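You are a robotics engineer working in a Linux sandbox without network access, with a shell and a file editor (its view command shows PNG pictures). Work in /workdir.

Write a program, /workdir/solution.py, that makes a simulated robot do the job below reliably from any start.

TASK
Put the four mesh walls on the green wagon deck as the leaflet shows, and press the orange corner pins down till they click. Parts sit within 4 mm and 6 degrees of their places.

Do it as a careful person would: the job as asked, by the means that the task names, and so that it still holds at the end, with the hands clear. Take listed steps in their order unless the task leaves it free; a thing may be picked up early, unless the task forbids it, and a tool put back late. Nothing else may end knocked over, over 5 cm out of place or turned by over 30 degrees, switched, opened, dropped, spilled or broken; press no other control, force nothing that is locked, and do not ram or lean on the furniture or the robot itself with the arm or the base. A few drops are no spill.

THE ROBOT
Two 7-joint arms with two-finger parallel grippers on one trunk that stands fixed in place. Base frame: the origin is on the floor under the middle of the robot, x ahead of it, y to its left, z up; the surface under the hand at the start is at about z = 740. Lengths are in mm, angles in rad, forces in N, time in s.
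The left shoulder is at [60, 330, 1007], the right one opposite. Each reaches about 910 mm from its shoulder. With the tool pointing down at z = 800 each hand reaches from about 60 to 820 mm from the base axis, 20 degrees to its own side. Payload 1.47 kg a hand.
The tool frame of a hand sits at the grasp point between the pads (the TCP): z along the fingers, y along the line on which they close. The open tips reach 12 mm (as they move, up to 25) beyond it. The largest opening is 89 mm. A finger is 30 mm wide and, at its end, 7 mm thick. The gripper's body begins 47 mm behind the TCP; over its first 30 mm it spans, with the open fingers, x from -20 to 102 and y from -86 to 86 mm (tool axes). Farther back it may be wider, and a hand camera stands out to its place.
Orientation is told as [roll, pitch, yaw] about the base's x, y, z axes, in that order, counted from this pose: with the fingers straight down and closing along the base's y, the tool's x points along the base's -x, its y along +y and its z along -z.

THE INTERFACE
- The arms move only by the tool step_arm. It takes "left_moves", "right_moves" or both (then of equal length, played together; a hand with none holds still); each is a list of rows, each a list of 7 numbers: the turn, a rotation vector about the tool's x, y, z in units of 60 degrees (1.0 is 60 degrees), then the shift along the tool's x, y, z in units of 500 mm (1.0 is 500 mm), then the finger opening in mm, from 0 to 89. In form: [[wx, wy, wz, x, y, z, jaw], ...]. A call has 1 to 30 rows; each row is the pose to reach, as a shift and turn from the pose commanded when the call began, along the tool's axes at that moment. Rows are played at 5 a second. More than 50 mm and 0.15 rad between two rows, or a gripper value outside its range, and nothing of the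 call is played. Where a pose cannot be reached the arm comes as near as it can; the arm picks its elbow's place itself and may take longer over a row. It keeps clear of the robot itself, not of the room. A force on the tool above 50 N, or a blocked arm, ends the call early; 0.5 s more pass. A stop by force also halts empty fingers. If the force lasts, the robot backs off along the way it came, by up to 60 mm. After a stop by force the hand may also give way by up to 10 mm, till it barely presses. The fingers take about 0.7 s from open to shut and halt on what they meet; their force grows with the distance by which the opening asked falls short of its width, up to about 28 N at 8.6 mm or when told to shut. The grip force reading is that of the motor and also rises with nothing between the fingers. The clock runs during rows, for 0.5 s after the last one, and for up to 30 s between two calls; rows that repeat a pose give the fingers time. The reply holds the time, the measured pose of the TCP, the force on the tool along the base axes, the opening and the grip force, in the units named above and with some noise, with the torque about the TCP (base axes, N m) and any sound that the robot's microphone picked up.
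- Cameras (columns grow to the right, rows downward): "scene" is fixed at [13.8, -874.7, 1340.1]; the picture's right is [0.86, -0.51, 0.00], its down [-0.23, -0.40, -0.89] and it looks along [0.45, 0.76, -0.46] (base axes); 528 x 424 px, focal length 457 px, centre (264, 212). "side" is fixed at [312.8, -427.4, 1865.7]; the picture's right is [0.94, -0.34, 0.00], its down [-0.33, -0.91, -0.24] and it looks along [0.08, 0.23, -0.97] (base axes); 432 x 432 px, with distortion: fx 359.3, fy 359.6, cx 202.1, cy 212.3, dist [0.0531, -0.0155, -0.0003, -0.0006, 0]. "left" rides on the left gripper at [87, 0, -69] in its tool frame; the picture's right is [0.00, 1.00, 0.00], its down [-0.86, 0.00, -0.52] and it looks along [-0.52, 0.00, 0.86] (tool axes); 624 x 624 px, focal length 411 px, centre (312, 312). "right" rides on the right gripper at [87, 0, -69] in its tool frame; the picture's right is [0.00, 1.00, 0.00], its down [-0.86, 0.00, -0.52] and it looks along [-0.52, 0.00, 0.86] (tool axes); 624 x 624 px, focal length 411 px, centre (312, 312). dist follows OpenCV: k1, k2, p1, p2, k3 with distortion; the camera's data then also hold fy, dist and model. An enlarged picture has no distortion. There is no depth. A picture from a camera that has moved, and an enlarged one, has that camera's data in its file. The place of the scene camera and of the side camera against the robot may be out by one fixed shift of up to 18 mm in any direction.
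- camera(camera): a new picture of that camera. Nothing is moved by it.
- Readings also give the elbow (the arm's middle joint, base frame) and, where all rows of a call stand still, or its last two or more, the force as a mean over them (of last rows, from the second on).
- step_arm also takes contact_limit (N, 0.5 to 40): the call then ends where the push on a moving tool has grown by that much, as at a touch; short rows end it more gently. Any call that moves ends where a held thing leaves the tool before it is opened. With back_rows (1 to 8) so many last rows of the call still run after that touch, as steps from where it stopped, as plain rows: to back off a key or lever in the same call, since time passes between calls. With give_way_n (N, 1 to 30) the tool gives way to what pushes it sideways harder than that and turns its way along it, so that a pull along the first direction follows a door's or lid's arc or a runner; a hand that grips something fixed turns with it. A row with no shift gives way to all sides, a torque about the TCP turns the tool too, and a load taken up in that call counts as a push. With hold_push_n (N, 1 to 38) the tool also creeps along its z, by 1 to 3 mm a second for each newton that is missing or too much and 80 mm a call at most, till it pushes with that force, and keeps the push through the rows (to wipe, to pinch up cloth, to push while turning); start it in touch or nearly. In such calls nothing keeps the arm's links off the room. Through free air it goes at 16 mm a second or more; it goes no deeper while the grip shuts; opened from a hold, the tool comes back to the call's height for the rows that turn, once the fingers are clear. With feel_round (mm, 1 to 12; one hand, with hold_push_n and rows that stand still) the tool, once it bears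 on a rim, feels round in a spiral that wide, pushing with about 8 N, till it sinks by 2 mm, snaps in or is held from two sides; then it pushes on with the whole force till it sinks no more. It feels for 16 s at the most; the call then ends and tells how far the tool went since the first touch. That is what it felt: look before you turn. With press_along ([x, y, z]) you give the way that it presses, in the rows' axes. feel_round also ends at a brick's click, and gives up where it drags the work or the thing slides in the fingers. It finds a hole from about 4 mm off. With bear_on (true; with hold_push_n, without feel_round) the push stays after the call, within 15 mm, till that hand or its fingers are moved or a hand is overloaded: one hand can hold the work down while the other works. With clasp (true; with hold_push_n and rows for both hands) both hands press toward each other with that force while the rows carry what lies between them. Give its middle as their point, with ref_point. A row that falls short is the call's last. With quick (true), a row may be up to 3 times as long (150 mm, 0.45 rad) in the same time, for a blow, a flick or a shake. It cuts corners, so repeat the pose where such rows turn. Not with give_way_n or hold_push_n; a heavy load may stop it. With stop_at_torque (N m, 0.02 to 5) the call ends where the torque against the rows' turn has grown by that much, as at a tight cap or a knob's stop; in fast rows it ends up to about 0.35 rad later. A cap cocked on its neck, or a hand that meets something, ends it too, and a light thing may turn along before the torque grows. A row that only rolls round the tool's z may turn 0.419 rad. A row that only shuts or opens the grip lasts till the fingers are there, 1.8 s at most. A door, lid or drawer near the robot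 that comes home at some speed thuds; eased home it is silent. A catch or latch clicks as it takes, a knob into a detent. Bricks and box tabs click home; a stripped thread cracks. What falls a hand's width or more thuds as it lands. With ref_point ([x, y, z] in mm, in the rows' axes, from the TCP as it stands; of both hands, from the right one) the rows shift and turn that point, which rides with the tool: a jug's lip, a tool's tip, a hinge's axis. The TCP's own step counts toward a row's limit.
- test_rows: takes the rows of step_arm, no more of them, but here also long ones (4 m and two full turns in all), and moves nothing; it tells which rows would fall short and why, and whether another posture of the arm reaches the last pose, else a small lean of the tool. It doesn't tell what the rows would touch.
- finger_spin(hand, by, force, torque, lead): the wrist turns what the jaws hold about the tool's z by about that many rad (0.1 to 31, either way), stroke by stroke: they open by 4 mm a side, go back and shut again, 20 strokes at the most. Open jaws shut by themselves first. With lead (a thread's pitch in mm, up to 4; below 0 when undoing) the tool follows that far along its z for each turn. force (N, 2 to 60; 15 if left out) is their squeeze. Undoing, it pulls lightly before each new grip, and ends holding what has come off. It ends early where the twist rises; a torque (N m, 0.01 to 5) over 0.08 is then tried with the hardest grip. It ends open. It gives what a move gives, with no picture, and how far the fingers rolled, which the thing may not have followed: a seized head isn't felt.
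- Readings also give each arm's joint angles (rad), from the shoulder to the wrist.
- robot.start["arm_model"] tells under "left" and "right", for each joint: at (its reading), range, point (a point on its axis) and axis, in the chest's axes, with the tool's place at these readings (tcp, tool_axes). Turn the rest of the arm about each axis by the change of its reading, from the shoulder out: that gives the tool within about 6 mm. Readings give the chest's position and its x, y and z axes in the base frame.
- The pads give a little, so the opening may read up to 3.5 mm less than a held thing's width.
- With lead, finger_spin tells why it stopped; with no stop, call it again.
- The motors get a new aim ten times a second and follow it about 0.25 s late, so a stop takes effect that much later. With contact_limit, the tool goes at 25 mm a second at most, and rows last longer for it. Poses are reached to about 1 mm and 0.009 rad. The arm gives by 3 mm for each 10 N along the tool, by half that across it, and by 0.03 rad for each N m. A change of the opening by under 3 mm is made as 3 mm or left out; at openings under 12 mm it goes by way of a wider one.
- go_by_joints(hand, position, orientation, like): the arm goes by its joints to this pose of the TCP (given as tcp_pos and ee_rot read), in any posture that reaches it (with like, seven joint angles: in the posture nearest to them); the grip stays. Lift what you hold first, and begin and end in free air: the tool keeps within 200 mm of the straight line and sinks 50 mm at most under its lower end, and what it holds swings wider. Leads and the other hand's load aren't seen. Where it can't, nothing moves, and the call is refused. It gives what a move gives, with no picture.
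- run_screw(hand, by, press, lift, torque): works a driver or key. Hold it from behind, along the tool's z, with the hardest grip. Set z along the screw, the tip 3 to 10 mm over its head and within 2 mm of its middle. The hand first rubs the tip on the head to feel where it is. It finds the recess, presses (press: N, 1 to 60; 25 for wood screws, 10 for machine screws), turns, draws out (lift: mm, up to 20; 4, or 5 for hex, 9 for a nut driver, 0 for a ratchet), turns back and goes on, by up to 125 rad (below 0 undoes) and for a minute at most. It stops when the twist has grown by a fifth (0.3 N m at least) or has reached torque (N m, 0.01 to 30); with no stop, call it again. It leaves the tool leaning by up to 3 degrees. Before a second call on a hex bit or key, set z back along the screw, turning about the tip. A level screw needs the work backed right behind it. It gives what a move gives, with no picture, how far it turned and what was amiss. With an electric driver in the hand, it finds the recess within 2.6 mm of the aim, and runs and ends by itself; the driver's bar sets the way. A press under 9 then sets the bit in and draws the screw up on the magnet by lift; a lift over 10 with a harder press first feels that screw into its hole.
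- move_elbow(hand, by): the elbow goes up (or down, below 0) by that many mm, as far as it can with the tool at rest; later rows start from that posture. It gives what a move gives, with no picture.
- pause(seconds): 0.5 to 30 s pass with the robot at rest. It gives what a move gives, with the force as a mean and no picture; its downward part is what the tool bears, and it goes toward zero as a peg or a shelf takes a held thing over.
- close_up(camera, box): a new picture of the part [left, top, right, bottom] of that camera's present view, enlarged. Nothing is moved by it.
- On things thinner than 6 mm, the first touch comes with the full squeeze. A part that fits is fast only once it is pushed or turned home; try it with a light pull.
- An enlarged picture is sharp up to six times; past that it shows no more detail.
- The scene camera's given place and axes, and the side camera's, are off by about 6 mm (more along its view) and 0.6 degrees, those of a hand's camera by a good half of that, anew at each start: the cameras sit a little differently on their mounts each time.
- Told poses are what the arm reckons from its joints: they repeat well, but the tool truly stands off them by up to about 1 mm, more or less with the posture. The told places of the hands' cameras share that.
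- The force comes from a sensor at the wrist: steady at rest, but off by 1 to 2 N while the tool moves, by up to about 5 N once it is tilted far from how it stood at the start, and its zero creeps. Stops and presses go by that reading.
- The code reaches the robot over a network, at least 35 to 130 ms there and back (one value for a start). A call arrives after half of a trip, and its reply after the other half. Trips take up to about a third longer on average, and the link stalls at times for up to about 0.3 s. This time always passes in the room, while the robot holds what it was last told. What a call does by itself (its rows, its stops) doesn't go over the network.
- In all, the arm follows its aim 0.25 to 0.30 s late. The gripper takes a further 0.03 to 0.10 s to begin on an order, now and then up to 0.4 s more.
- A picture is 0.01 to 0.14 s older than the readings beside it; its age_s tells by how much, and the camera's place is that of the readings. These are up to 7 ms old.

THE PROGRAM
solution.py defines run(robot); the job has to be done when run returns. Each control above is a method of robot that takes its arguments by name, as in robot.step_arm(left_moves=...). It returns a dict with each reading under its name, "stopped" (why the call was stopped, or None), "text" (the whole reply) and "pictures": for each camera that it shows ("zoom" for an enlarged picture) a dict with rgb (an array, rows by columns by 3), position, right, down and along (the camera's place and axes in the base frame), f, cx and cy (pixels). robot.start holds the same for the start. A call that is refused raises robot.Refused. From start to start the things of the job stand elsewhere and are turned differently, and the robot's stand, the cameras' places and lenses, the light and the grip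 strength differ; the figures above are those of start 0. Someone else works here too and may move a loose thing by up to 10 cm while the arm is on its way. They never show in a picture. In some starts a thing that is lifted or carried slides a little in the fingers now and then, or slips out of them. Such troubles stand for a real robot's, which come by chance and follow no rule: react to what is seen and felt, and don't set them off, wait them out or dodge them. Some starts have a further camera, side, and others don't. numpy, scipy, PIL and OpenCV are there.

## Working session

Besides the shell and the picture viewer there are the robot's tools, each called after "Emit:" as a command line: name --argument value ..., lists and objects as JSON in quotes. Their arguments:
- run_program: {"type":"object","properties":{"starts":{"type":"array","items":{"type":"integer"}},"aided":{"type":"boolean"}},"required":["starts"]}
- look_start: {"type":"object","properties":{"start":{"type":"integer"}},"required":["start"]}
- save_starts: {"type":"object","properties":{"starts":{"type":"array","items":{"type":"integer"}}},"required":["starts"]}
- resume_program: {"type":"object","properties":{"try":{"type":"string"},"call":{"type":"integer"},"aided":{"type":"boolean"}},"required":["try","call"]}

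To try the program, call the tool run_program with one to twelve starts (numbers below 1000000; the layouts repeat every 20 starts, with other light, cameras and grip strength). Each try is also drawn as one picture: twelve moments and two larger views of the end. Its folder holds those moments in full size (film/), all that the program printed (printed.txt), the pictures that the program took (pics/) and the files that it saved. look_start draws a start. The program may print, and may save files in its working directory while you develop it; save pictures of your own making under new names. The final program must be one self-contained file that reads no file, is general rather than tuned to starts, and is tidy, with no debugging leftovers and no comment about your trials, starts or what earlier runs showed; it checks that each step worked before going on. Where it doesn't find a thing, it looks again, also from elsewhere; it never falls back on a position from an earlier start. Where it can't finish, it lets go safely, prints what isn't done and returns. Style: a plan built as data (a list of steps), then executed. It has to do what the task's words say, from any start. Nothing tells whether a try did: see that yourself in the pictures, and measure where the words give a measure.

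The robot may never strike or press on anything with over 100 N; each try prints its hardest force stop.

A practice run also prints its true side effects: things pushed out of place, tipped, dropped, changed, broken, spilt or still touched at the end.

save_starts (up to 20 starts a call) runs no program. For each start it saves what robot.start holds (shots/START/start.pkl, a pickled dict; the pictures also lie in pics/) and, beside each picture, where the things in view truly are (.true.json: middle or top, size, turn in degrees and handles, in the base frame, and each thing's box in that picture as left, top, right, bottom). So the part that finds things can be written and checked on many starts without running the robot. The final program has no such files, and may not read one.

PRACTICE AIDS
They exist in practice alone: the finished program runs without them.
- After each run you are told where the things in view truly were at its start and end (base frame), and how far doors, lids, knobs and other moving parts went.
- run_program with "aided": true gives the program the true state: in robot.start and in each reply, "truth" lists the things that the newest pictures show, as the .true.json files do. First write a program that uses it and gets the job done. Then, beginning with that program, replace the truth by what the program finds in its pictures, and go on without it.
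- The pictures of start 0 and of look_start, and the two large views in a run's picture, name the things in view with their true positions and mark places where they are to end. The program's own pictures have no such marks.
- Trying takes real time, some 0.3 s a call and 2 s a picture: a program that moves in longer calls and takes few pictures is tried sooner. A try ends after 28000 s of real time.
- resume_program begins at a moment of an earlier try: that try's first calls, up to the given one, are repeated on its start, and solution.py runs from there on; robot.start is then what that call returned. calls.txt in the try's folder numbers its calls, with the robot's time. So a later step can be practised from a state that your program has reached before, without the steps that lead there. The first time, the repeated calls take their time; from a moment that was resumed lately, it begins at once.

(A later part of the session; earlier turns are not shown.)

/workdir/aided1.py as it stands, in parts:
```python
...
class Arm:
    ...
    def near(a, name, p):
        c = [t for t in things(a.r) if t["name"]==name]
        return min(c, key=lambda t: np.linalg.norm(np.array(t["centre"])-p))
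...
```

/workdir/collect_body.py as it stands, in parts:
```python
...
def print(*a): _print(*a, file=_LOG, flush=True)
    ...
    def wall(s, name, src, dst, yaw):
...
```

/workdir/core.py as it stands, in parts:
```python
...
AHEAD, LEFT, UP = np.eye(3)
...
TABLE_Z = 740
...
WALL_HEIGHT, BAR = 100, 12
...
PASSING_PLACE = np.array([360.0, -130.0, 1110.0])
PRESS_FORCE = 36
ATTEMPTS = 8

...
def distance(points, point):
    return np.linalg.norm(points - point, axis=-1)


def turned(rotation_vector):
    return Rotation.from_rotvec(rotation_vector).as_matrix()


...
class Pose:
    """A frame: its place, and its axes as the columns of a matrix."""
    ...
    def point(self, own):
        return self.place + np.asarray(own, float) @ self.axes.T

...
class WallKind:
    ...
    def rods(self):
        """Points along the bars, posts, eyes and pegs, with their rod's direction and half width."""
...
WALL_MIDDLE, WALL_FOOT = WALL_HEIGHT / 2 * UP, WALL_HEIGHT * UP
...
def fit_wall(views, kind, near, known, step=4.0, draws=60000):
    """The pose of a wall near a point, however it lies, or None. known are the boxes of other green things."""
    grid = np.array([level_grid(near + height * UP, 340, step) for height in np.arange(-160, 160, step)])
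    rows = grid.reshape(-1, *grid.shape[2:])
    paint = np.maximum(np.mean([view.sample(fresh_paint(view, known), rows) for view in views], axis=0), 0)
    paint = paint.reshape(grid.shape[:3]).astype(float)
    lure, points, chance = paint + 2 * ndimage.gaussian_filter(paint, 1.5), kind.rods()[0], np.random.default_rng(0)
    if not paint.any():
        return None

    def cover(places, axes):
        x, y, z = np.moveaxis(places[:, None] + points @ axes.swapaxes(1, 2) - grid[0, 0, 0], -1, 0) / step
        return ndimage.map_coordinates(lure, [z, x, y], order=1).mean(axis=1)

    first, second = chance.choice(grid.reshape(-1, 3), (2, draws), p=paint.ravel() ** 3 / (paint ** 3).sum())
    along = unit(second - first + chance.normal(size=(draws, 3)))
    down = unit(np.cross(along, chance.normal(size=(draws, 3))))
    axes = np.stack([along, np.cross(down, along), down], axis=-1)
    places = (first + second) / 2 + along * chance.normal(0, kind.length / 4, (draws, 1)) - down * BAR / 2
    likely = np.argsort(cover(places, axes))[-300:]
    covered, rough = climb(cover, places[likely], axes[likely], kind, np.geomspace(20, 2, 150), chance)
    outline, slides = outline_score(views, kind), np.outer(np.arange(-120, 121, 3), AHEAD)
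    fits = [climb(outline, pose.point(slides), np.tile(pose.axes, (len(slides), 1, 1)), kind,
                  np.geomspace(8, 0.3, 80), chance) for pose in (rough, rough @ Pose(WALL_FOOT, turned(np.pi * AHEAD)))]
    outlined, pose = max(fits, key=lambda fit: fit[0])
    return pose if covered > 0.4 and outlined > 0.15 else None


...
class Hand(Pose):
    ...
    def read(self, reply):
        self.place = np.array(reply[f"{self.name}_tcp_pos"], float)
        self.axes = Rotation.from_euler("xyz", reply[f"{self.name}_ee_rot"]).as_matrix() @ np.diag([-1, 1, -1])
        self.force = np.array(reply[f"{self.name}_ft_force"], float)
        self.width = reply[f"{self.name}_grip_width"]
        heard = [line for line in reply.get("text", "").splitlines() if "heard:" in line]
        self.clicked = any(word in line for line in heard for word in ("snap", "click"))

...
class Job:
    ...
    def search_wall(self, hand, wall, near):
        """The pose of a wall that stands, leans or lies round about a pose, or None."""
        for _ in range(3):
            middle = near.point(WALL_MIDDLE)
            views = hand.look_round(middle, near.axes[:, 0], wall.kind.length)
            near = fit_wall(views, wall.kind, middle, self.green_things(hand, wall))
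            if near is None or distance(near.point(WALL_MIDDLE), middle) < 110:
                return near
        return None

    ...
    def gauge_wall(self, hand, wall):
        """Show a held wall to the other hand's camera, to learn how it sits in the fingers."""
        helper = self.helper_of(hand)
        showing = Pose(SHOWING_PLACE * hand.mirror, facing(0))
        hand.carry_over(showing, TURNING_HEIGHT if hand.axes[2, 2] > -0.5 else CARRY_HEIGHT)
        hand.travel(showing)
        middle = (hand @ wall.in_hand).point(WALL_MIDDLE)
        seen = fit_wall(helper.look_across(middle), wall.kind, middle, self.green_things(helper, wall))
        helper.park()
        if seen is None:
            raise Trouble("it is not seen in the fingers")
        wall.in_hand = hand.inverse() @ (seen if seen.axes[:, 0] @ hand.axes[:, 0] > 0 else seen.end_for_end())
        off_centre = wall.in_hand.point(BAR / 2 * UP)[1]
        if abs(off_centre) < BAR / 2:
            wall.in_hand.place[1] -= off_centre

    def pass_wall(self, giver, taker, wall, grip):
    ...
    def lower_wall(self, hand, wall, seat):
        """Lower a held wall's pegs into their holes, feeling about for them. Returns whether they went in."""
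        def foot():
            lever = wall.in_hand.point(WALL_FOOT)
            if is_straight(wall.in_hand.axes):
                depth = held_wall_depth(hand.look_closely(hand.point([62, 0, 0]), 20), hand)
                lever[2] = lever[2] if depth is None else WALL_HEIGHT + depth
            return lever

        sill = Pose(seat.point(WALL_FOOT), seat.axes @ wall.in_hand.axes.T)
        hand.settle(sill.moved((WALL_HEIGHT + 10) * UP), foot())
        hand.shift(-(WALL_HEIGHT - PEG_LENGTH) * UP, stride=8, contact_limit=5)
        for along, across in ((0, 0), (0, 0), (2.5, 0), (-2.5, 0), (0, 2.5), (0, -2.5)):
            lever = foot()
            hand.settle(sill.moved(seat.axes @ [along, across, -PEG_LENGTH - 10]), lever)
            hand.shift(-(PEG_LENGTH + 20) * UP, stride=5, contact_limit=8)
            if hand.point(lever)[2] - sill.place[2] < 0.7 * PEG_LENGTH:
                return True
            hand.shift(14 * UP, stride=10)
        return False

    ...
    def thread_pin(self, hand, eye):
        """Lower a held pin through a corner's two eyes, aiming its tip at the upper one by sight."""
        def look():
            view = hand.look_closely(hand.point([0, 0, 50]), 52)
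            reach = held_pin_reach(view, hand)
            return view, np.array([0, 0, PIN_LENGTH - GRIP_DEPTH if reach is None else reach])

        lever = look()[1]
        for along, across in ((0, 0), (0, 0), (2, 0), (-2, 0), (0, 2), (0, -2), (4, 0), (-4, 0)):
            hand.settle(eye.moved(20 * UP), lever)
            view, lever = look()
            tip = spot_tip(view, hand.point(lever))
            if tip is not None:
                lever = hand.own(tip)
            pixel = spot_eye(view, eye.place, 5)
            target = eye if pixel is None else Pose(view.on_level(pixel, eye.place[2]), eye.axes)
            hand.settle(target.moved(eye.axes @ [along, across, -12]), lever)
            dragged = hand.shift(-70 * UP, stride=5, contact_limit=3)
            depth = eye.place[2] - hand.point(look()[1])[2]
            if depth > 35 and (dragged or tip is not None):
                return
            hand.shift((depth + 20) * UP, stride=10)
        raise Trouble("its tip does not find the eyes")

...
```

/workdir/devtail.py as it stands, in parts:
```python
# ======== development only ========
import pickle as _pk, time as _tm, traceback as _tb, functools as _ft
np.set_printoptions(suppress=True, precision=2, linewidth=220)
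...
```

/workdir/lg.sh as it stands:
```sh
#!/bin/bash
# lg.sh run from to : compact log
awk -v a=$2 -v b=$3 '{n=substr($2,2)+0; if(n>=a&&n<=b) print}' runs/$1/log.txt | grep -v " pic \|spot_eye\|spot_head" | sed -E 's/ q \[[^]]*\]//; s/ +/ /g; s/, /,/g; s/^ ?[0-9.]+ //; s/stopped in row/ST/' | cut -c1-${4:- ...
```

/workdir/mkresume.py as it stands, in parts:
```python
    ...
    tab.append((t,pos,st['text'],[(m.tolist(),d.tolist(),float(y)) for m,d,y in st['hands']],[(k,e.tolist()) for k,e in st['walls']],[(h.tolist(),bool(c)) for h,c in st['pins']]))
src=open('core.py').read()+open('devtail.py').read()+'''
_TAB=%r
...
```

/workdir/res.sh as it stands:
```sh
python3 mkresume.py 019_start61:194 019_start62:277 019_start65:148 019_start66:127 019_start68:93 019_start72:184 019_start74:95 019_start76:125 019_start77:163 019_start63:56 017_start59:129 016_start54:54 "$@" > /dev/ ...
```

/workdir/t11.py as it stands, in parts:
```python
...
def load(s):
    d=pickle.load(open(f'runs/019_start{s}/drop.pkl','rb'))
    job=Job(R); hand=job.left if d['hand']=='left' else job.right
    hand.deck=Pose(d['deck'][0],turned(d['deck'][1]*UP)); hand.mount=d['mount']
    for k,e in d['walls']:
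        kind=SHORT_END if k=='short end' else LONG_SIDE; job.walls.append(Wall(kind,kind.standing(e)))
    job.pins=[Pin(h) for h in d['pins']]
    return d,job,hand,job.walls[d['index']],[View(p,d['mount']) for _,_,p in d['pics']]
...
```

```bash
cd /workdir && ./lg.sh 021_start63 0 174 175 | grep -v "w 88\|climb" | uniq -f1 | cut -c1-175 | head -130
```

```text
#1 step l [ 373.8 149.3 1040.3] [-0.002,0.0,-3.138] F [0.0,-0.1,0.2] T [0.04,0.01,0.0] w 48.0 
#1 STEP the left short end
#5 pinpoint (.,[477.39,236.33,849.86],[0.0,-1.0,0.0],.) -> None
#5 sight_wall (.,.,.,P([362.4,236.3,871.9] [180.0,0.0,0.0])) -> None
#7 truth [([370.0,131.0,779.0],0.0,88)]
#24 fit_wall ([9],.,[362.39,236.33,821.86],[9]) -> P([370.1,80.7,789.8] [174.3,-0.1,0.2])
#26 truth [([370.0,131.0,779.0],0.0,88)]
#42 fit_wall ([9],.,[370.23,75.72,740.05],[9]) -> P([370.1,73.3,783.5] [-92.7,0.1,0.2])
#44 truth [([370.0,131.0,779.0],0.0,88)]
#44 fit_deck ((.),P([374.4,-49.7,771.9] [0.0,0.0,0.0]),[-0.13,2.58,8.5,-0.01,0.0,-0.01],10,[10]) -> (P([374.5,-49.4,771.9] [0.0,0.0,0.0]),[-0.13,2.58,8.5,-0.01,0.0,-0.01],3)
#44 choose_grip (.,.,WNone) -> (Grip(0,-1.57,6),P([370.1,73.3,783.5] [-92.7,0.1,0.2]))
#45 step l [368.7 85.6 937.4] [0.045,0.0,-3.139] F [0.2,-0.1,0.3] T [0.02,0.03,0.0] w 32.4 
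#46 step l [370.8 83.5 866.9] [0.047,-0.002,-3.14] F [0.2,-0.2,0.2] T [0.03,0.02,0.01] w 32.4 
#47 step l [370.1 80.3 815.5] [0.047,0.0,-3.14] F [0.1,0.0,0.8] T [0.01,0.0,0.0] w 32.4 
#48 step l [369.8 79.7 807.2] [0.047,0.0,-3.14] F [0.0,-0.1,1.1] T [0.04,0.03,0.01] w 32.4 ST 5 (left hand): the force on the tool changed 
#49 step l [369.9 79.9 807.6] [0.045,0.0,-3.14] F [0.4,1.0,1.9] T [0.11,0.03,0.01] w 12.0 
#49 grasp (.,P([370.1,80.4,807.2] [177.3,0.1,0.2]),12,10,8) -> None
#50 step l [370.2 81.6 837.5] [0.052,-0.002,-3.14] F [0.1,-0.2,-2.4] T [-0.08,0.01,-0.01] w 12.0 
#51 step l [ 370.5 80.9 1039.5] [0.047,-0.004,-3.138] F [0.1,-0.6,-2.3] T [-0.02,0.0,0.01] w 12.0 
#52 step l [ 420.5 50.1 1070.6] [0.005,-0.002,-3.14] F [0.0,-0.4,-2.5] T [-0.05,-0.01,0.0] w 12.0 
#53 step l [ 419.3 50.1 1069.4] [-0.002,0.0,3.135] F [0.1,-0.2,-2.5] T [-0.09,0.0,0.0] w 12.0 
#55 truth [([420.0,102.0,1043.0],0.0,90)]
#61 fit_wall ((.,.,.,.),.,[419.61,94.15,1045.49],[9]) -> P([417.4,44.3,1042.6] [-89.8,0.5,-0.4])
#62 gauge_wall (.,.,WP([-1.9,6.0,26.8] [90.1,-0.5,-0.0])) -> None
#63 step l [ 419.3 49.7 1162.3] [0.0,0.0,3.135] F [0.3,-0.2,-2.5] T [-0.08,0.03,0.0] w 12.0 
#64 step l [ 316.4 -103.6 1160. ] [-2.764,1.566,-1.19] F [0.1,-0.3,-1.9] T [0.2,0.16,-0.07] w 12.0 
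#65 step l [ 316.5 -102.9 1112.1] [2.96,1.562,-1.757] F [0.0,-0.8,-1.8] T [0.2,0.15,-0.07] w 12.0 
#67 step r [ 372.2 -129.4 1257.1] [0.0,-0.002,3.131] F [-0.2,-0.4,0.3] T [0.07,-0.03,0.0] w 56.1 
#68 step r [ 371.6 -129.9 1195.9] [0.0,-0.003,3.14] F [-0.1,-0.6,0.2] T [0.1,-0.03,0.0] w 56.1 
#69 step r [ 371.7 -129.9 1195.9] [0.0,-0.002,3.138] F [0.0,-0.4,0.3] T [0.1,-0.02,-0.1] w 11.1 
#69 grasp (.,P([371.5,-129.8,1196.4] [180.0,0.1,-0.2]),12) -> None
#70 step l [ 316.5 -103.3 1112.8] [-2.949,1.561,-1.382] F [0.2,-0.5,0.8] T [0.11,0.04,-0.1] w 60.3 
#71 step l [ 316.3 -38.2 1111.4] [-2.939,1.56,-1.372] F [0.2,-0.5,0.8] T [0.11,0.03,-0.09] w 60.3 
#72 step l [ 316.8 92. 1113. ] [-2.936,1.56,-1.367] F [-0.1,-0.5,0.9] T [0.13,0.04,-0.05] w 60.3 
#73 go_b l [ 379.7 520.4 1100. ] [0.004,-0.002,3.142] F [0.0,-0.6,0.2] T [0.1,-0.01,0.01] w 60.3 
#73 pass_wall (.,.,.,WP([-61.0,-0.0,86.0] [-0.0,90.0,0.0]),P([86.0,0.0,61.0] [0.0,-90.0,0.0])) -> None
#74 step r [ 359.8 -141.1 1195.9] [-0.002,0.004,1.573] F [-0.2,-0.4,0.3] T [0.03,-0.04,0.0] w 11.1 
#75 step r [ 360. -141.2 1196.1] [0.005,-0.007,1.574] F [-0.3,-0.2,0.3] T [0.0,-0.06,0.0] w 11.1 
#76 step l [ 359. 100.8 1109.2] [-0.076,1.562,1.502] F [0.2,-0.6,0.9] T [0.14,0.04,-0.09] w 60.3 
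#77 step l [ 358.4 -34.3 1110.7] [0.649,1.557,2.217] F [0.3,-0.2,0.8] T [0.12,0.04,-0.1] w 56.4 
#78 step l [ 360. -92.4 1110.3] [0.621,1.558,2.195] F [0.2,-0.1,0.8] T [0.11,0.04,-0.08] w 56.4 
#79 step l [ 359.4 -93.8 1110.2] [0.625,1.559,2.199] F [0.1,-0.4,0.6] T [0.08,0.05,-0.08] w 56.4 
#80 step l [ 359.8 -93.8 1110.7] [0.948,1.562,2.524] F [0.3,-0.3,1.3] T [0.12,0.07,-0.04] w 11.1 
#80 grasp (.,P([359.4,-93.6,1110.4] [144.5,-89.5,-54.3]),12) -> None
#81 step r [ 360.1 -141.1 1196.4] [0.003,-0.007,1.574] F [0.0,-0.4,0.1] T [0.08,0.0,0.0] w 59.7 
#82 step r [ 360. -141.8 1261.2] [0.004,-0.005,1.574] F [-0.1,-0.3,0.1] T [0.06,-0.03,0.0] w 60.0 
#83 step r [ 360.5 -272. 1261.8] [0.005,-0.007,1.574] F [-0.1,-0.3,0.0] T [0.05,-0.02,-0.01] w 60.0 
#84 go_b r [ 380.1 -520.4 1099.9] [-0.005,0.002,-3.138] F [-0.2,-0.2,0.2] T [0.04,-0.04,-0.01] w 60.0 
#84 pass_wall (.,.,.,WP([0.0,0.0,-14.0] [0.0,0.0,0.0]),P([0.0,0.0,14.0] [0.0,0.0,0.0])) -> None
#85 step l [ 359.6 -93.6 1161.5] [0.686,1.56,2.26] F [-0.1,-0.6,-1.8] T [0.21,0.05,-0.06] w 11.1 
#86 step l [ 420.4 50.6 1161.9] [0.007,0.0,-3.14] F [0.1,-0.4,-2.2] T [0.07,-0.01,0.01] w 11.1 
#87 step l [ 419.8 50.1 1069.3] [-0.002,0.002,-3.14] F [-0.2,-0.4,-2.5] T [0.08,-0.03,0.02] w 11.1 
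#89 truth [([422.0,50.0,1026.0],0.0,0)]
#91 truth [([421.0,50.0,1026.0],0.0,0)]
#93 truth [([422.0,50.0,1026.0],0.0,0)]
#95 truth [([422.0,50.0,1027.0],0.0,0)]
#95 fit_wall ((.,.,.,.),.,[419.87,50.17,1033.3],[9]) -> P([419.4,50.3,1084.3] [-179.9,-0.1,-0.6])
#96 gauge_wall (.,.,WP([-0.4,-0.0,-15.0] [-0.1,-0.0,0.7])) -> None
#97 step l [ 374.5 150.5 1040. ] [-0.003,0.0,-3.135] F [-0.1,-0.5,-2.1] T [0.09,-0.02,0.02] w 11.1 
#98 held_wall_depth (.,.) -> -15.25
#99 step l [374.8 150.6 967.2] [-0.004,-0.002,-3.126] F [-0.2,-0.2,-2.5] T [0.03,-0.04,0.02] w 11.1 
#100 step l [374.9 150.3 884.5] [-0.004,0.0,-3.126] F [-0.2,-0.5,-2.3] T [0.08,-0.02,0.02] w 11.1 
#101 held_wall_depth (.,.) -> -15.00
#102 step l [374.7 150.2 883.7] [-0.004,-0.002,-3.126] F [0.0,-0.4,-2.5] T [0.08,0.0,0.02] w 11.1 
#103 step l [374.8 149.9 873.7] [-0.004,-0.002,-3.126] F [0.1,-0.4,-2.4] T [0.07,0.04,0.01] w 11.1 ST 5 (left hand): the force on the tool changed 
#104 step l [375.1 150.4 887.6] [-0.004,-0.002,-3.126] F [0.1,-0.2,-2.3] T [0.04,0.01,0.01] w 11.1 
#105 held_wall_depth (.,.) -> -15.25
#106 step l [375. 150.4 883.7] [-0.004,-0.002,-3.126] F [0.3,-0.2,-2.2] T [0.04,0.03,0.02] w 11.1 
#107 step l [376. 150. 873.7] [-0.002,0.002,-3.126] F [0.6,-0.4,-1.1] T [-0.01,-0.08,-0.01] w 11.1 ST 5 (left hand): the force on the tool changed 
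#108 step l [375.1 150.3 887.5] [-0.003,-0.002,-3.126] F [-0.2,-0.3,-2.5] T [0.07,-0.02,0.01] w 11.1 
#109 held_wall_depth (.,.) -> -15.25
#110 step l [377.5 149.9 883.7] [-0.003,-0.002,-3.126] F [0.0,-0.5,-2.4] T [0.07,0.0,0.01] w 11.1 
#111 step l [377.7 149.6 873.7] [-0.003,0.0,-3.126] F [0.0,-0.2,-2.2] T [0.05,-0.01,0.01] w 11.1 ST 5 (left hand): the force on the tool changed 
#112 step l [377. 150. 887.4] [-0.003,-0.002,-3.126] F [0.2,-0.5,-2.6] T [0.09,0.02,0.01] w 11.1 
#113 held_wall_depth (.,.) -> -15.25
#114 step l [372.9 150.3 884.5] [-0.003,0.0,-3.126] F [0.1,-0.4,-2.4] T [0.08,0.03,0.02] w 11.1 
#115 step l [372.7 150.1 883.8] [-0.003,-0.002,-3.126] F [0.1,-0.3,-2.1] T [0.06,0.01,0.01] w 11.1 
#116 step l [372.5 150. 870.1] [-0.003,-0.002,-3.128] F [0.0,0.1,-1.9] T [0.02,0.01,-0.09] w 11.7 ST 5 (left hand): the force on the tool changed 
#117 step l [372.3 150. 884.6] [-0.003,0.0,-3.126] F [0.0,-0.2,-2.4] T [0.04,-0.01,0.01] w 11.1 
#118 held_wall_depth (.,.) -> -15.00
#119 step l [375. 148.4 883.1] [-0.003,-0.002,-3.126] F [0.3,-0.3,-2.5] T [0.06,0.04,0.02] w 11.1 
#120 step l [375.1 148.6 884.6] [-0.003,0.0,-3.126] F [0.3,-0.2,-2.4] T [0.04,0.04,0.01] w 11.1 
#121 step l [374.7 147.4 883.3] [-0.003,-0.002,-3.126] F [0.0,-0.2,-2.4] T [0.04,0.0,0.02] w 11.1 
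#122 step l [375.3 147.4 873.5] [-0.003,0.002,-3.126] F [0.1,-0.2,-1.7] T [0.04,0.01,0.02] w 11.1 ST 5 (left hand): the force on the tool changed 
#123 step l [375. 147.2 887.7] [-0.003,0.002,-3.126] F [-0.2,-0.5,-2.3] T [0.09,-0.03,0.02] w 11.1 
#124 held_wall_depth (.,.) -> -15.25
#125 step l [374.8 152.6 883.6] [-0.003,0.002,-3.126] F [0.1,-0.2,-2.2] T [0.04,0.01,0.01] w 11.1 
#126 step l [374.7 153.1 873.4] [-0.003,0.003,-3.126] F [0.0,-0.3,-1.9] T [0.08,0.0,0.02] w 11.1 ST 4 (left hand): the force on the tool changed 
#127 step l [374.7 152.8 887.4] [-0.003,0.002,-3.126] F [-0.1,-0.7,-2.3] T [0.13,-0.02,0.01] w 11.1 
#127 lower_wall (.,.,WP([-0.4,-0.0,-15.0] [-0.1,-0.0,0.7]),P([374.4,150.6,871.9] [180.0,0.0,0.0])) -> False
#128 step l [ 374.9 153.5 1040.2] [-0.003,0.002,-3.126] F [-0.3,-0.4,-2.5] T [0.08,-0.05,0.0] w 11.1 
#129 step l [ 420. 49.9 1069.3] [0.004,-0.002,3.142] F [0.2,-0.1,-2.3] T [0.03,0.02,0.02] w 11.1 
#130 step l [ 420. 49.8 1070.2] [-0.005,-0.002,-3.142] F [0.0,-0.3,-2.4] T [0.05,-0.01,0.01] w 11.1 
#132 truth [([422.0,50.0,1027.0],0.0,1)]
#136 truth [([422.0,50.0,1028.0],0.0,1)]
#138 fit_wall ((.,.,.,.),.,[419.55,49.93,1035.24],[9]) -> P([421.2,48.9,1085.6] [-178.1,0.6,0.0])
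#139 gauge_wall (.,.,WP([1.1,0.2,-15.4] [1.6,-0.4,-0.0])) -> None
#140 step l [ 373.6 150.7 1039.9] [0.03,0.014,3.14] F [0.2,-0.6,-2.2] T [0.11,0.02,0.03] w 11.1 
#141 held_wall_depth (.,.) -> -15.50
#142 step l [373.2 150.6 965.9] [0.026,0.004,3.14] F [-0.1,-0.3,-2.2] T [0.06,-0.01,0.03] w 11.1 
#143 step l [373.5 149.9 883.3] [0.026,0.004,3.14] F [0.0,-0.2,-2.2] T [0.05,-0.01,0.02] w 11.1 
#144 held_wall_depth (.,.) -> -15.00
#145 step l [373.6 149.9 883.5] [0.028,0.005,3.14] F [0.2,-0.3,-2.1] T [0.07,0.03,0.03] w 11.1 
#146 step l [373.5 150.3 873.1] [0.028,0.003,3.14] F [0.0,-0.3,-2.2] T [0.08,-0.02,0.03] w 11.1 ST 5 (left hand): the force on the tool changed 
#147 step l [372.8 149.8 887. ] [0.028,0.003,3.14] F [-0.2,-0.2,-2.4] T [0.04,-0.02,0.01] w 11.1 
#148 held_wall_depth (.,.) -> -15.50
#149 step l [374. 151. 883.5] [0.028,0.003,3.14] F [0.0,-0.1,-2.2] T [0.04,-0.02,0.02] w 11.1 
#150 step l [373.6 150. 883.6] [0.028,0.005,3.14] F [0.0,-0.2,-2.1] T [0.05,0.0,0.03] w 11.1 
#151 step l [374.4 149.4 873.2] [0.028,0.005,3.14] F [-0.2,-0.2,-1.8] T [0.09,-0.05,0.03] w 11.1 ST 5 (left hand): the force on the tool changed 
#152 step l [374.2 150.4 887.7] [0.028,0.005,3.14] F [-0.1,-0.3,-2.6] T [0.06,-0.02,0.02] w 11.1 
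#153 held_wall_depth (.,.) -> -15.00
#154 step l [374.8 150.1 883.3] [0.028,0.003,3.14] F [-0.1,-0.1,-2.3] T [0.04,-0.02,0.02] w 11.1 
#155 step l [376.9 149.7 883.8] [0.028,0.005,3.14] F [-0.4,-0.1,-2.1] T [0.03,-0.06,0.02] w 11.1 
#156 step l [376.1 151.1 883.8] [0.028,0.005,3.14] F [0.0,-0.4,-2.3] T [0.07,-0.02,0.02] w 11.1 
#157 step l [375.6 150. 884.1] [0.028,0.005,3.14] F [0.2,-0.2,-2.1] T [0.05,0.0,0.02] w 11.1 
#158 step l [376.3 149.9 873.5] [0.026,0.005,3.14] F [-0.3,-0.1,-1.2] T [0.06,-0.09,0.02] w 11.1 ST 5 (left hand): the force on the tool changed 
#159 step l [376.5 149.9 887.2] [0.028,0.006,3.14] F [0.1,-0.2,-2.3] T [0.04,0.01,0.02] w 11.1 
#160 held_wall_depth (.,.) -> -14.75
#161 step l [370.8 149.9 884. ] [0.026,0.004,3.14] F [0.1,-0.2,-2.3] T [0.05,0.01,0.03] w 11.1 
#162 step l [371.3 150. 856.3] [0.021,0.007,-3.142] F [-0.2,0.2,-2.1] T [0.06,-0.01,0.04] w 11.7 ST 9 (left hand): the force on the tool changed 
#162 lower_wall (.,.,WP([1.1,0.2,-15.4] [1.6,-0.4,-0.0]),P([374.4,150.6,871.9] [180.0,0.0,0.0])) -> True
#163 step l [371.5 150.1 856.2] [0.021,0.007,-3.142] F [-0.2,-0.2,0.4] T [0.05,-0.03,0.02] w 32.1 
#164 step l [ 371.8 151. 1001.9] [0.021,0.009,-3.142] F [0.1,-0.3,0.1] T [0.05,0.0,0.02] w 32.1 
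#168 pinpoint (.,[259.4,150.48,849.86],[0.0,-1.0,0.0],.) -> [258.45,149.69,850.04]
#172 pinpoint (.,[489.4,150.64,849.86],[0.0,-1.0,0.0],.) -> [488.9,149.98,851.4]
#172 sight_wall (.,.,.,P([374.4,150.6,871.9] [180.0,0.0,0.0])) -> P([373.7,149.8,872.7] [180.0,0.0,0.1])
#172 carry_out (.,the left short end) -> True
```

View /workdir/runs/021_start63/film.png

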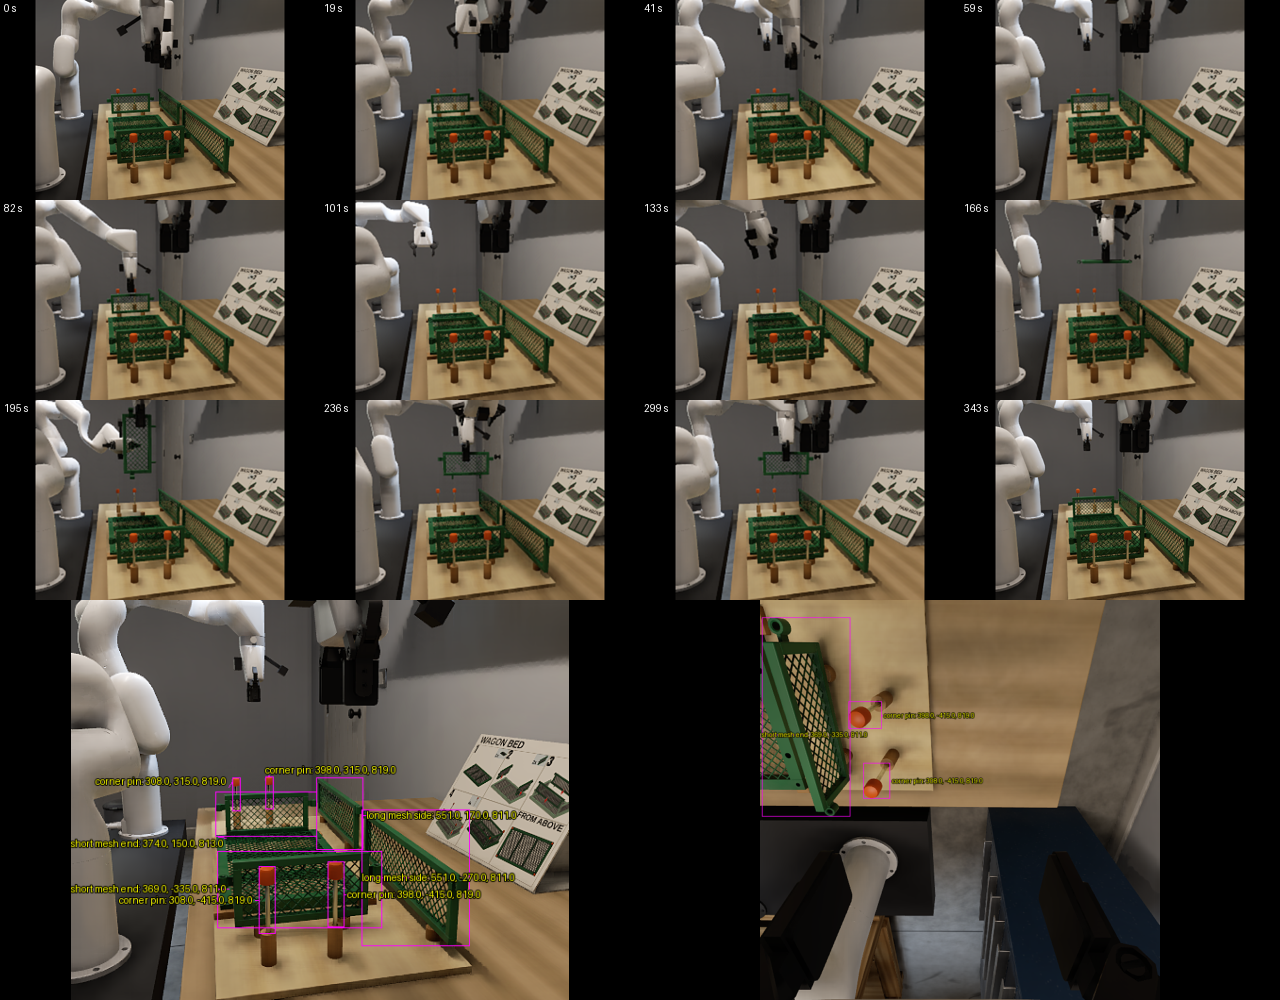

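```bash
cd /workdir && python3 - <<'E'
s=open('core.py').read()
def rep(a,b):
    global s
    assert s.count(a)==1,a
    s=s.replace(a,b)
rep('''        off_centre = wall.in_hand.point(BAR / 2 * UP)[1]
        if abs(off_centre) < BAR / 2:
            wall.in_hand.place[1] -= off_centre
''','''        bar = wall.in_hand.point(BAR / 2 * UP)
        if abs(bar[1]) < BAR / 2:  # The pads centre the top bar and line it up more truly than it is seen.
            line = wall.in_hand.axes[:, 0]
            wall.in_hand = Pose(-bar[1] * LEFT, turned(-np.arctan2(line[1], line[0]) * UP)) @ wall.in_hand
''')
rep('''    lure, points, chance = paint + 2 * ndimage.gaussian_filter(paint, 1.5), kind.rods()[0], np.random.default_rng(0)
    if not paint.any():
        return None
''','''    if not paint.any():
        return None
    lure = np.where(grid[..., 2] < TABLE_Z - BAR, -1, paint + 2 * ndimage.gaussian_filter(paint, 1.5))
    points, chance = kind.rods()[0], np.random.default_rng(0)
''')
rep('''        for along, across in ((0, 0), (0, 0), (2.5, 0), (-2.5, 0), (0, 2.5), (0, -2.5)):
''','''        for along, across in FEELING_PATTERN:
''')
rep('''        for along, across in ((0, 0), (0, 0), (2, 0), (-2, 0), (0, 2), (0, -2), (4, 0), (-4, 0)):
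''','''        for along, across in FEELING_PATTERN:
''')
rep('''PRESS_FORCE = 36
''','''FEELING_PATTERN = [(0, 0), (0, 0), (2.5, 0), (-2.5, 0), (1.2, 2.2), (-1.2, -2.2), (-1.2, 2.2), (1.2, -2.2),
                   (5, 0), (-5, 0)]
PRESS_FORCE = 36
''')
rep("distance(near.point(WALL_MIDDLE), middle) < 110","distance(near.point(WALL_MIDDLE), middle) < 80")
open('core.py','w').write(s)
s=open('devtail.py').read()
s=s.replace('import pickle as _pk,','import warnings; warnings.simplefilter("ignore", UserWarning)\nimport pickle as _pk,')
open('devtail.py','w').write(s)
E
sh res.sh; python3 -c "
import pickle,glob
for r in (60,61,62,63,65,66,68,69,72,74,76,77):
    f=sorted(glob.glob(f'runs/019_start{r}/state_*.pkl'),key=lambda f:int(f.split('_')[-1][:-4]))[0]
    s=pickle.load(open(f,'rb')); print(r,[(h[1].round(1).tolist(),h[0][:3].round(1).tolist()) for h in s['hands']])
"
```

```text
60 [([423.7, -99.1, 772.1], [1.3, 3.8, -3.9]), ([423.0, -99.1, 773.0], [3.2, 2.7, 0.5])]
61 [([423.9, -102.1, 772.4], [1.2, -0.8, 2.2]), ([423.1, -101.4, 772.4], [-1.2, -4.0, -8.0])]
62 [([372.9, 0.5, 773.1], [2.3, -2.2, 5.9]), ([372.5, 0.4, 772.5], [0.6, 1.8, -2.2])]
63 [([374.4, -49.7, 771.9], [-0.1, 2.6, 8.5]), ([372.7, -49.9, 771.4], [5.7, -1.2, -5.7])]
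65 [([424.8, 101.3, 772.7], [-1.6, -0.1, 0.7]), ([423.1, 101.7, 772.1], [0.6, 1.8, 0.9])]
66 [([374.3, 99.5, 771.6], [0.4, 2.4, 6.9]), ([373.7, 100.3, 772.5], [-3.4, 0.9, -1.1])]
68 [([424.2, -0.1, 772.3], [2.3, 3.7, -1.3]), ([425.4, 0.6, 770.6], [-5.5, 0.2, -1.0])]
69 [([372.3, -99.2, 771.9], [-2.0, 1.0, -3.0]), ([373.8, -99.7, 772.0], [3.2, 0.8, -0.1])]
72 [([372.9, 50.2, 772.1], [-1.6, -1.5, -2.9]), ([372.4, 50.2, 771.5], [-2.9, 1.0, -2.4])]
74 [([474.8, 50.4, 771.9], [-0.6, 3.1, 1.8]), ([471.9, 50.2, 772.1], [-0.0, 3.9, 0.8])]
76 [([474.1, -50.7, 772.7], [-2.9, 3.9, 1.3]), ([473.7, -49.5, 773.1], [0.5, -1.2, -5.4])]
77 [([424.1, 49.5, 771.2], [2.4, 3.9, 1.4]), ([423.9, 49.6, 772.5], [-1.8, 0.9, 2.6])]
```

Emit:
resume_program --try "019_start74" --call 95 --aided true

```text
start 74: the program ran to its end; ended at 415 s after 175 calls; force stops 0; side effects: none; picture: runs/022_start74/film.png
truly, at the start (base frame, mm): short mesh end middle [469.0, 335.0, 811.0], turned 0.0 degrees; long mesh side middle [651.0, 270.0, 811.0], turned -90.0 degrees; short mesh end middle [469.0, -235.0, 811.0], turned 0.0 degrees; long mesh side middle [651.0, -170.0, 811.0], turned -90.0 degrees; corner pin middle [408.0, 415.0, 819.0], turned -90.0 degrees; corner pin middle [498.0, 415.0, 819.0], turned -90.0 degrees; corner pin middle [408.0, -315.0, 819.0], turned -90.0 degrees; corner pin middle [498.0, -315.0, 819.0], turned -90.0 degrees; wagon deck middle [474.0, 50.0, 762.0], turned -90.0 degrees; wagon bed kit board middle [503.0, 50.0, 768.0], turned -90.0 degrees
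truly, at the end (base frame, mm): short mesh end middle [474.0, 250.0, 813.0], turned 0.0 degrees; long mesh side middle [651.0, 270.0, 811.0], turned -90.0 degrees; short mesh end middle [474.0, -150.0, 813.0], turned 0.0 degrees; long mesh side middle [651.0, -170.0, 811.0], turned -90.0 degrees; corner pin middle [408.0, 415.0, 819.0], turned -90.0 degrees; corner pin middle [498.0, 415.0, 819.0], turned -90.0 degrees; corner pin middle [408.0, -315.0, 819.0], turned -90.0 degrees; corner pin middle [498.0, -315.0, 819.0], turned -90.0 degrees
the right short end: the fingers did not close on it
the right short end: the fingers did not close on it
the right short end True 415.4 175
```

Emit:
resume_program --try "019_start77" --call 163 --aided true

```text
start 77: the program ran to its end; ended at 388 s after 99 calls; force stops 0; side effects: none; picture: runs/023_start77/film.png
truly, at the start (base frame, mm): short mesh end middle [419.0, 335.0, 811.0], turned 0.0 degrees; long mesh side middle [601.0, 270.0, 811.0], turned -90.0 degrees; short mesh end middle [419.0, -235.0, 811.0], turned 0.0 degrees; long mesh side middle [601.0, -170.0, 811.0], turned -90.0 degrees; corner pin middle [358.0, 415.0, 819.0], turned -90.0 degrees; corner pin middle [448.0, 415.0, 819.0], turned -90.0 degrees; corner pin middle [358.0, -315.0, 819.0], turned -90.0 degrees; corner pin middle [448.0, -315.0, 819.0], turned -90.0 degrees; wagon deck middle [424.0, 50.0, 762.0], turned -90.0 degrees; wagon bed kit board middle [453.0, 50.0, 768.0], turned -90.0 degrees
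truly, at the end (base frame, mm): short mesh end middle [424.0, 250.0, 813.0], turned 0.0 degrees; long mesh side middle [539.0, 50.0, 813.0], turned -90.0 degrees; short mesh end middle [425.0, -150.0, 813.0], turned 0.0 degrees; long mesh side middle [309.0, 51.0, 813.0], turned -90.0 degrees; corner pin middle [358.0, 415.0, 819.0], turned -90.0 degrees; corner pin middle [448.0, 415.0, 819.0], turned -90.0 degrees; corner pin middle [358.0, -315.0, 819.0], turned -90.0 degrees; corner pin middle [448.0, -315.0, 819.0], turned -90.0 degrees
the near long side True 387.5 99
```

Emit:
resume_program --try "016_start54" --call 54 --aided true

```text
start 54: the program ran to its end; ended at 183 s after 65 calls; force stops 0; side effects: none; picture: runs/024_start54/film.png
truly, at the start (base frame, mm): short mesh end middle [469.0, 335.0, 811.0], turned 0.0 degrees; long mesh side middle [651.0, 270.0, 811.0], turned -90.0 degrees; short mesh end middle [469.0, -235.0, 811.0], turned 0.0 degrees; long mesh side middle [651.0, -170.0, 811.0], turned -90.0 degrees; corner pin middle [408.0, 415.0, 819.0], turned -90.0 degrees; corner pin middle [498.0, 415.0, 819.0], turned -90.0 degrees; corner pin middle [408.0, -315.0, 819.0], turned -90.0 degrees; corner pin middle [498.0, -315.0, 819.0], turned -90.0 degrees; wagon deck middle [474.0, 50.0, 762.0], turned -90.0 degrees; wagon bed kit board middle [503.0, 50.0, 768.0], turned -90.0 degrees
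truly, at the end (base frame, mm): short mesh end middle [474.0, 250.0, 813.0], turned 0.0 degrees; long mesh side middle [651.0, 270.0, 811.0], turned -90.0 degrees; short mesh end middle [469.0, -235.0, 811.0], turned 0.0 degrees; long mesh side middle [651.0, -170.0, 811.0], turned -90.0 degrees; corner pin middle [408.0, 415.0, 819.0], turned -90.0 degrees; corner pin middle [498.0, 415.0, 819.0], turned -90.0 degrees; corner pin middle [408.0, -315.0, 819.0], turned -90.0 degrees; corner pin middle [498.0, -315.0, 819.0], turned -90.0 degrees
the left short end True 183.0 65
```

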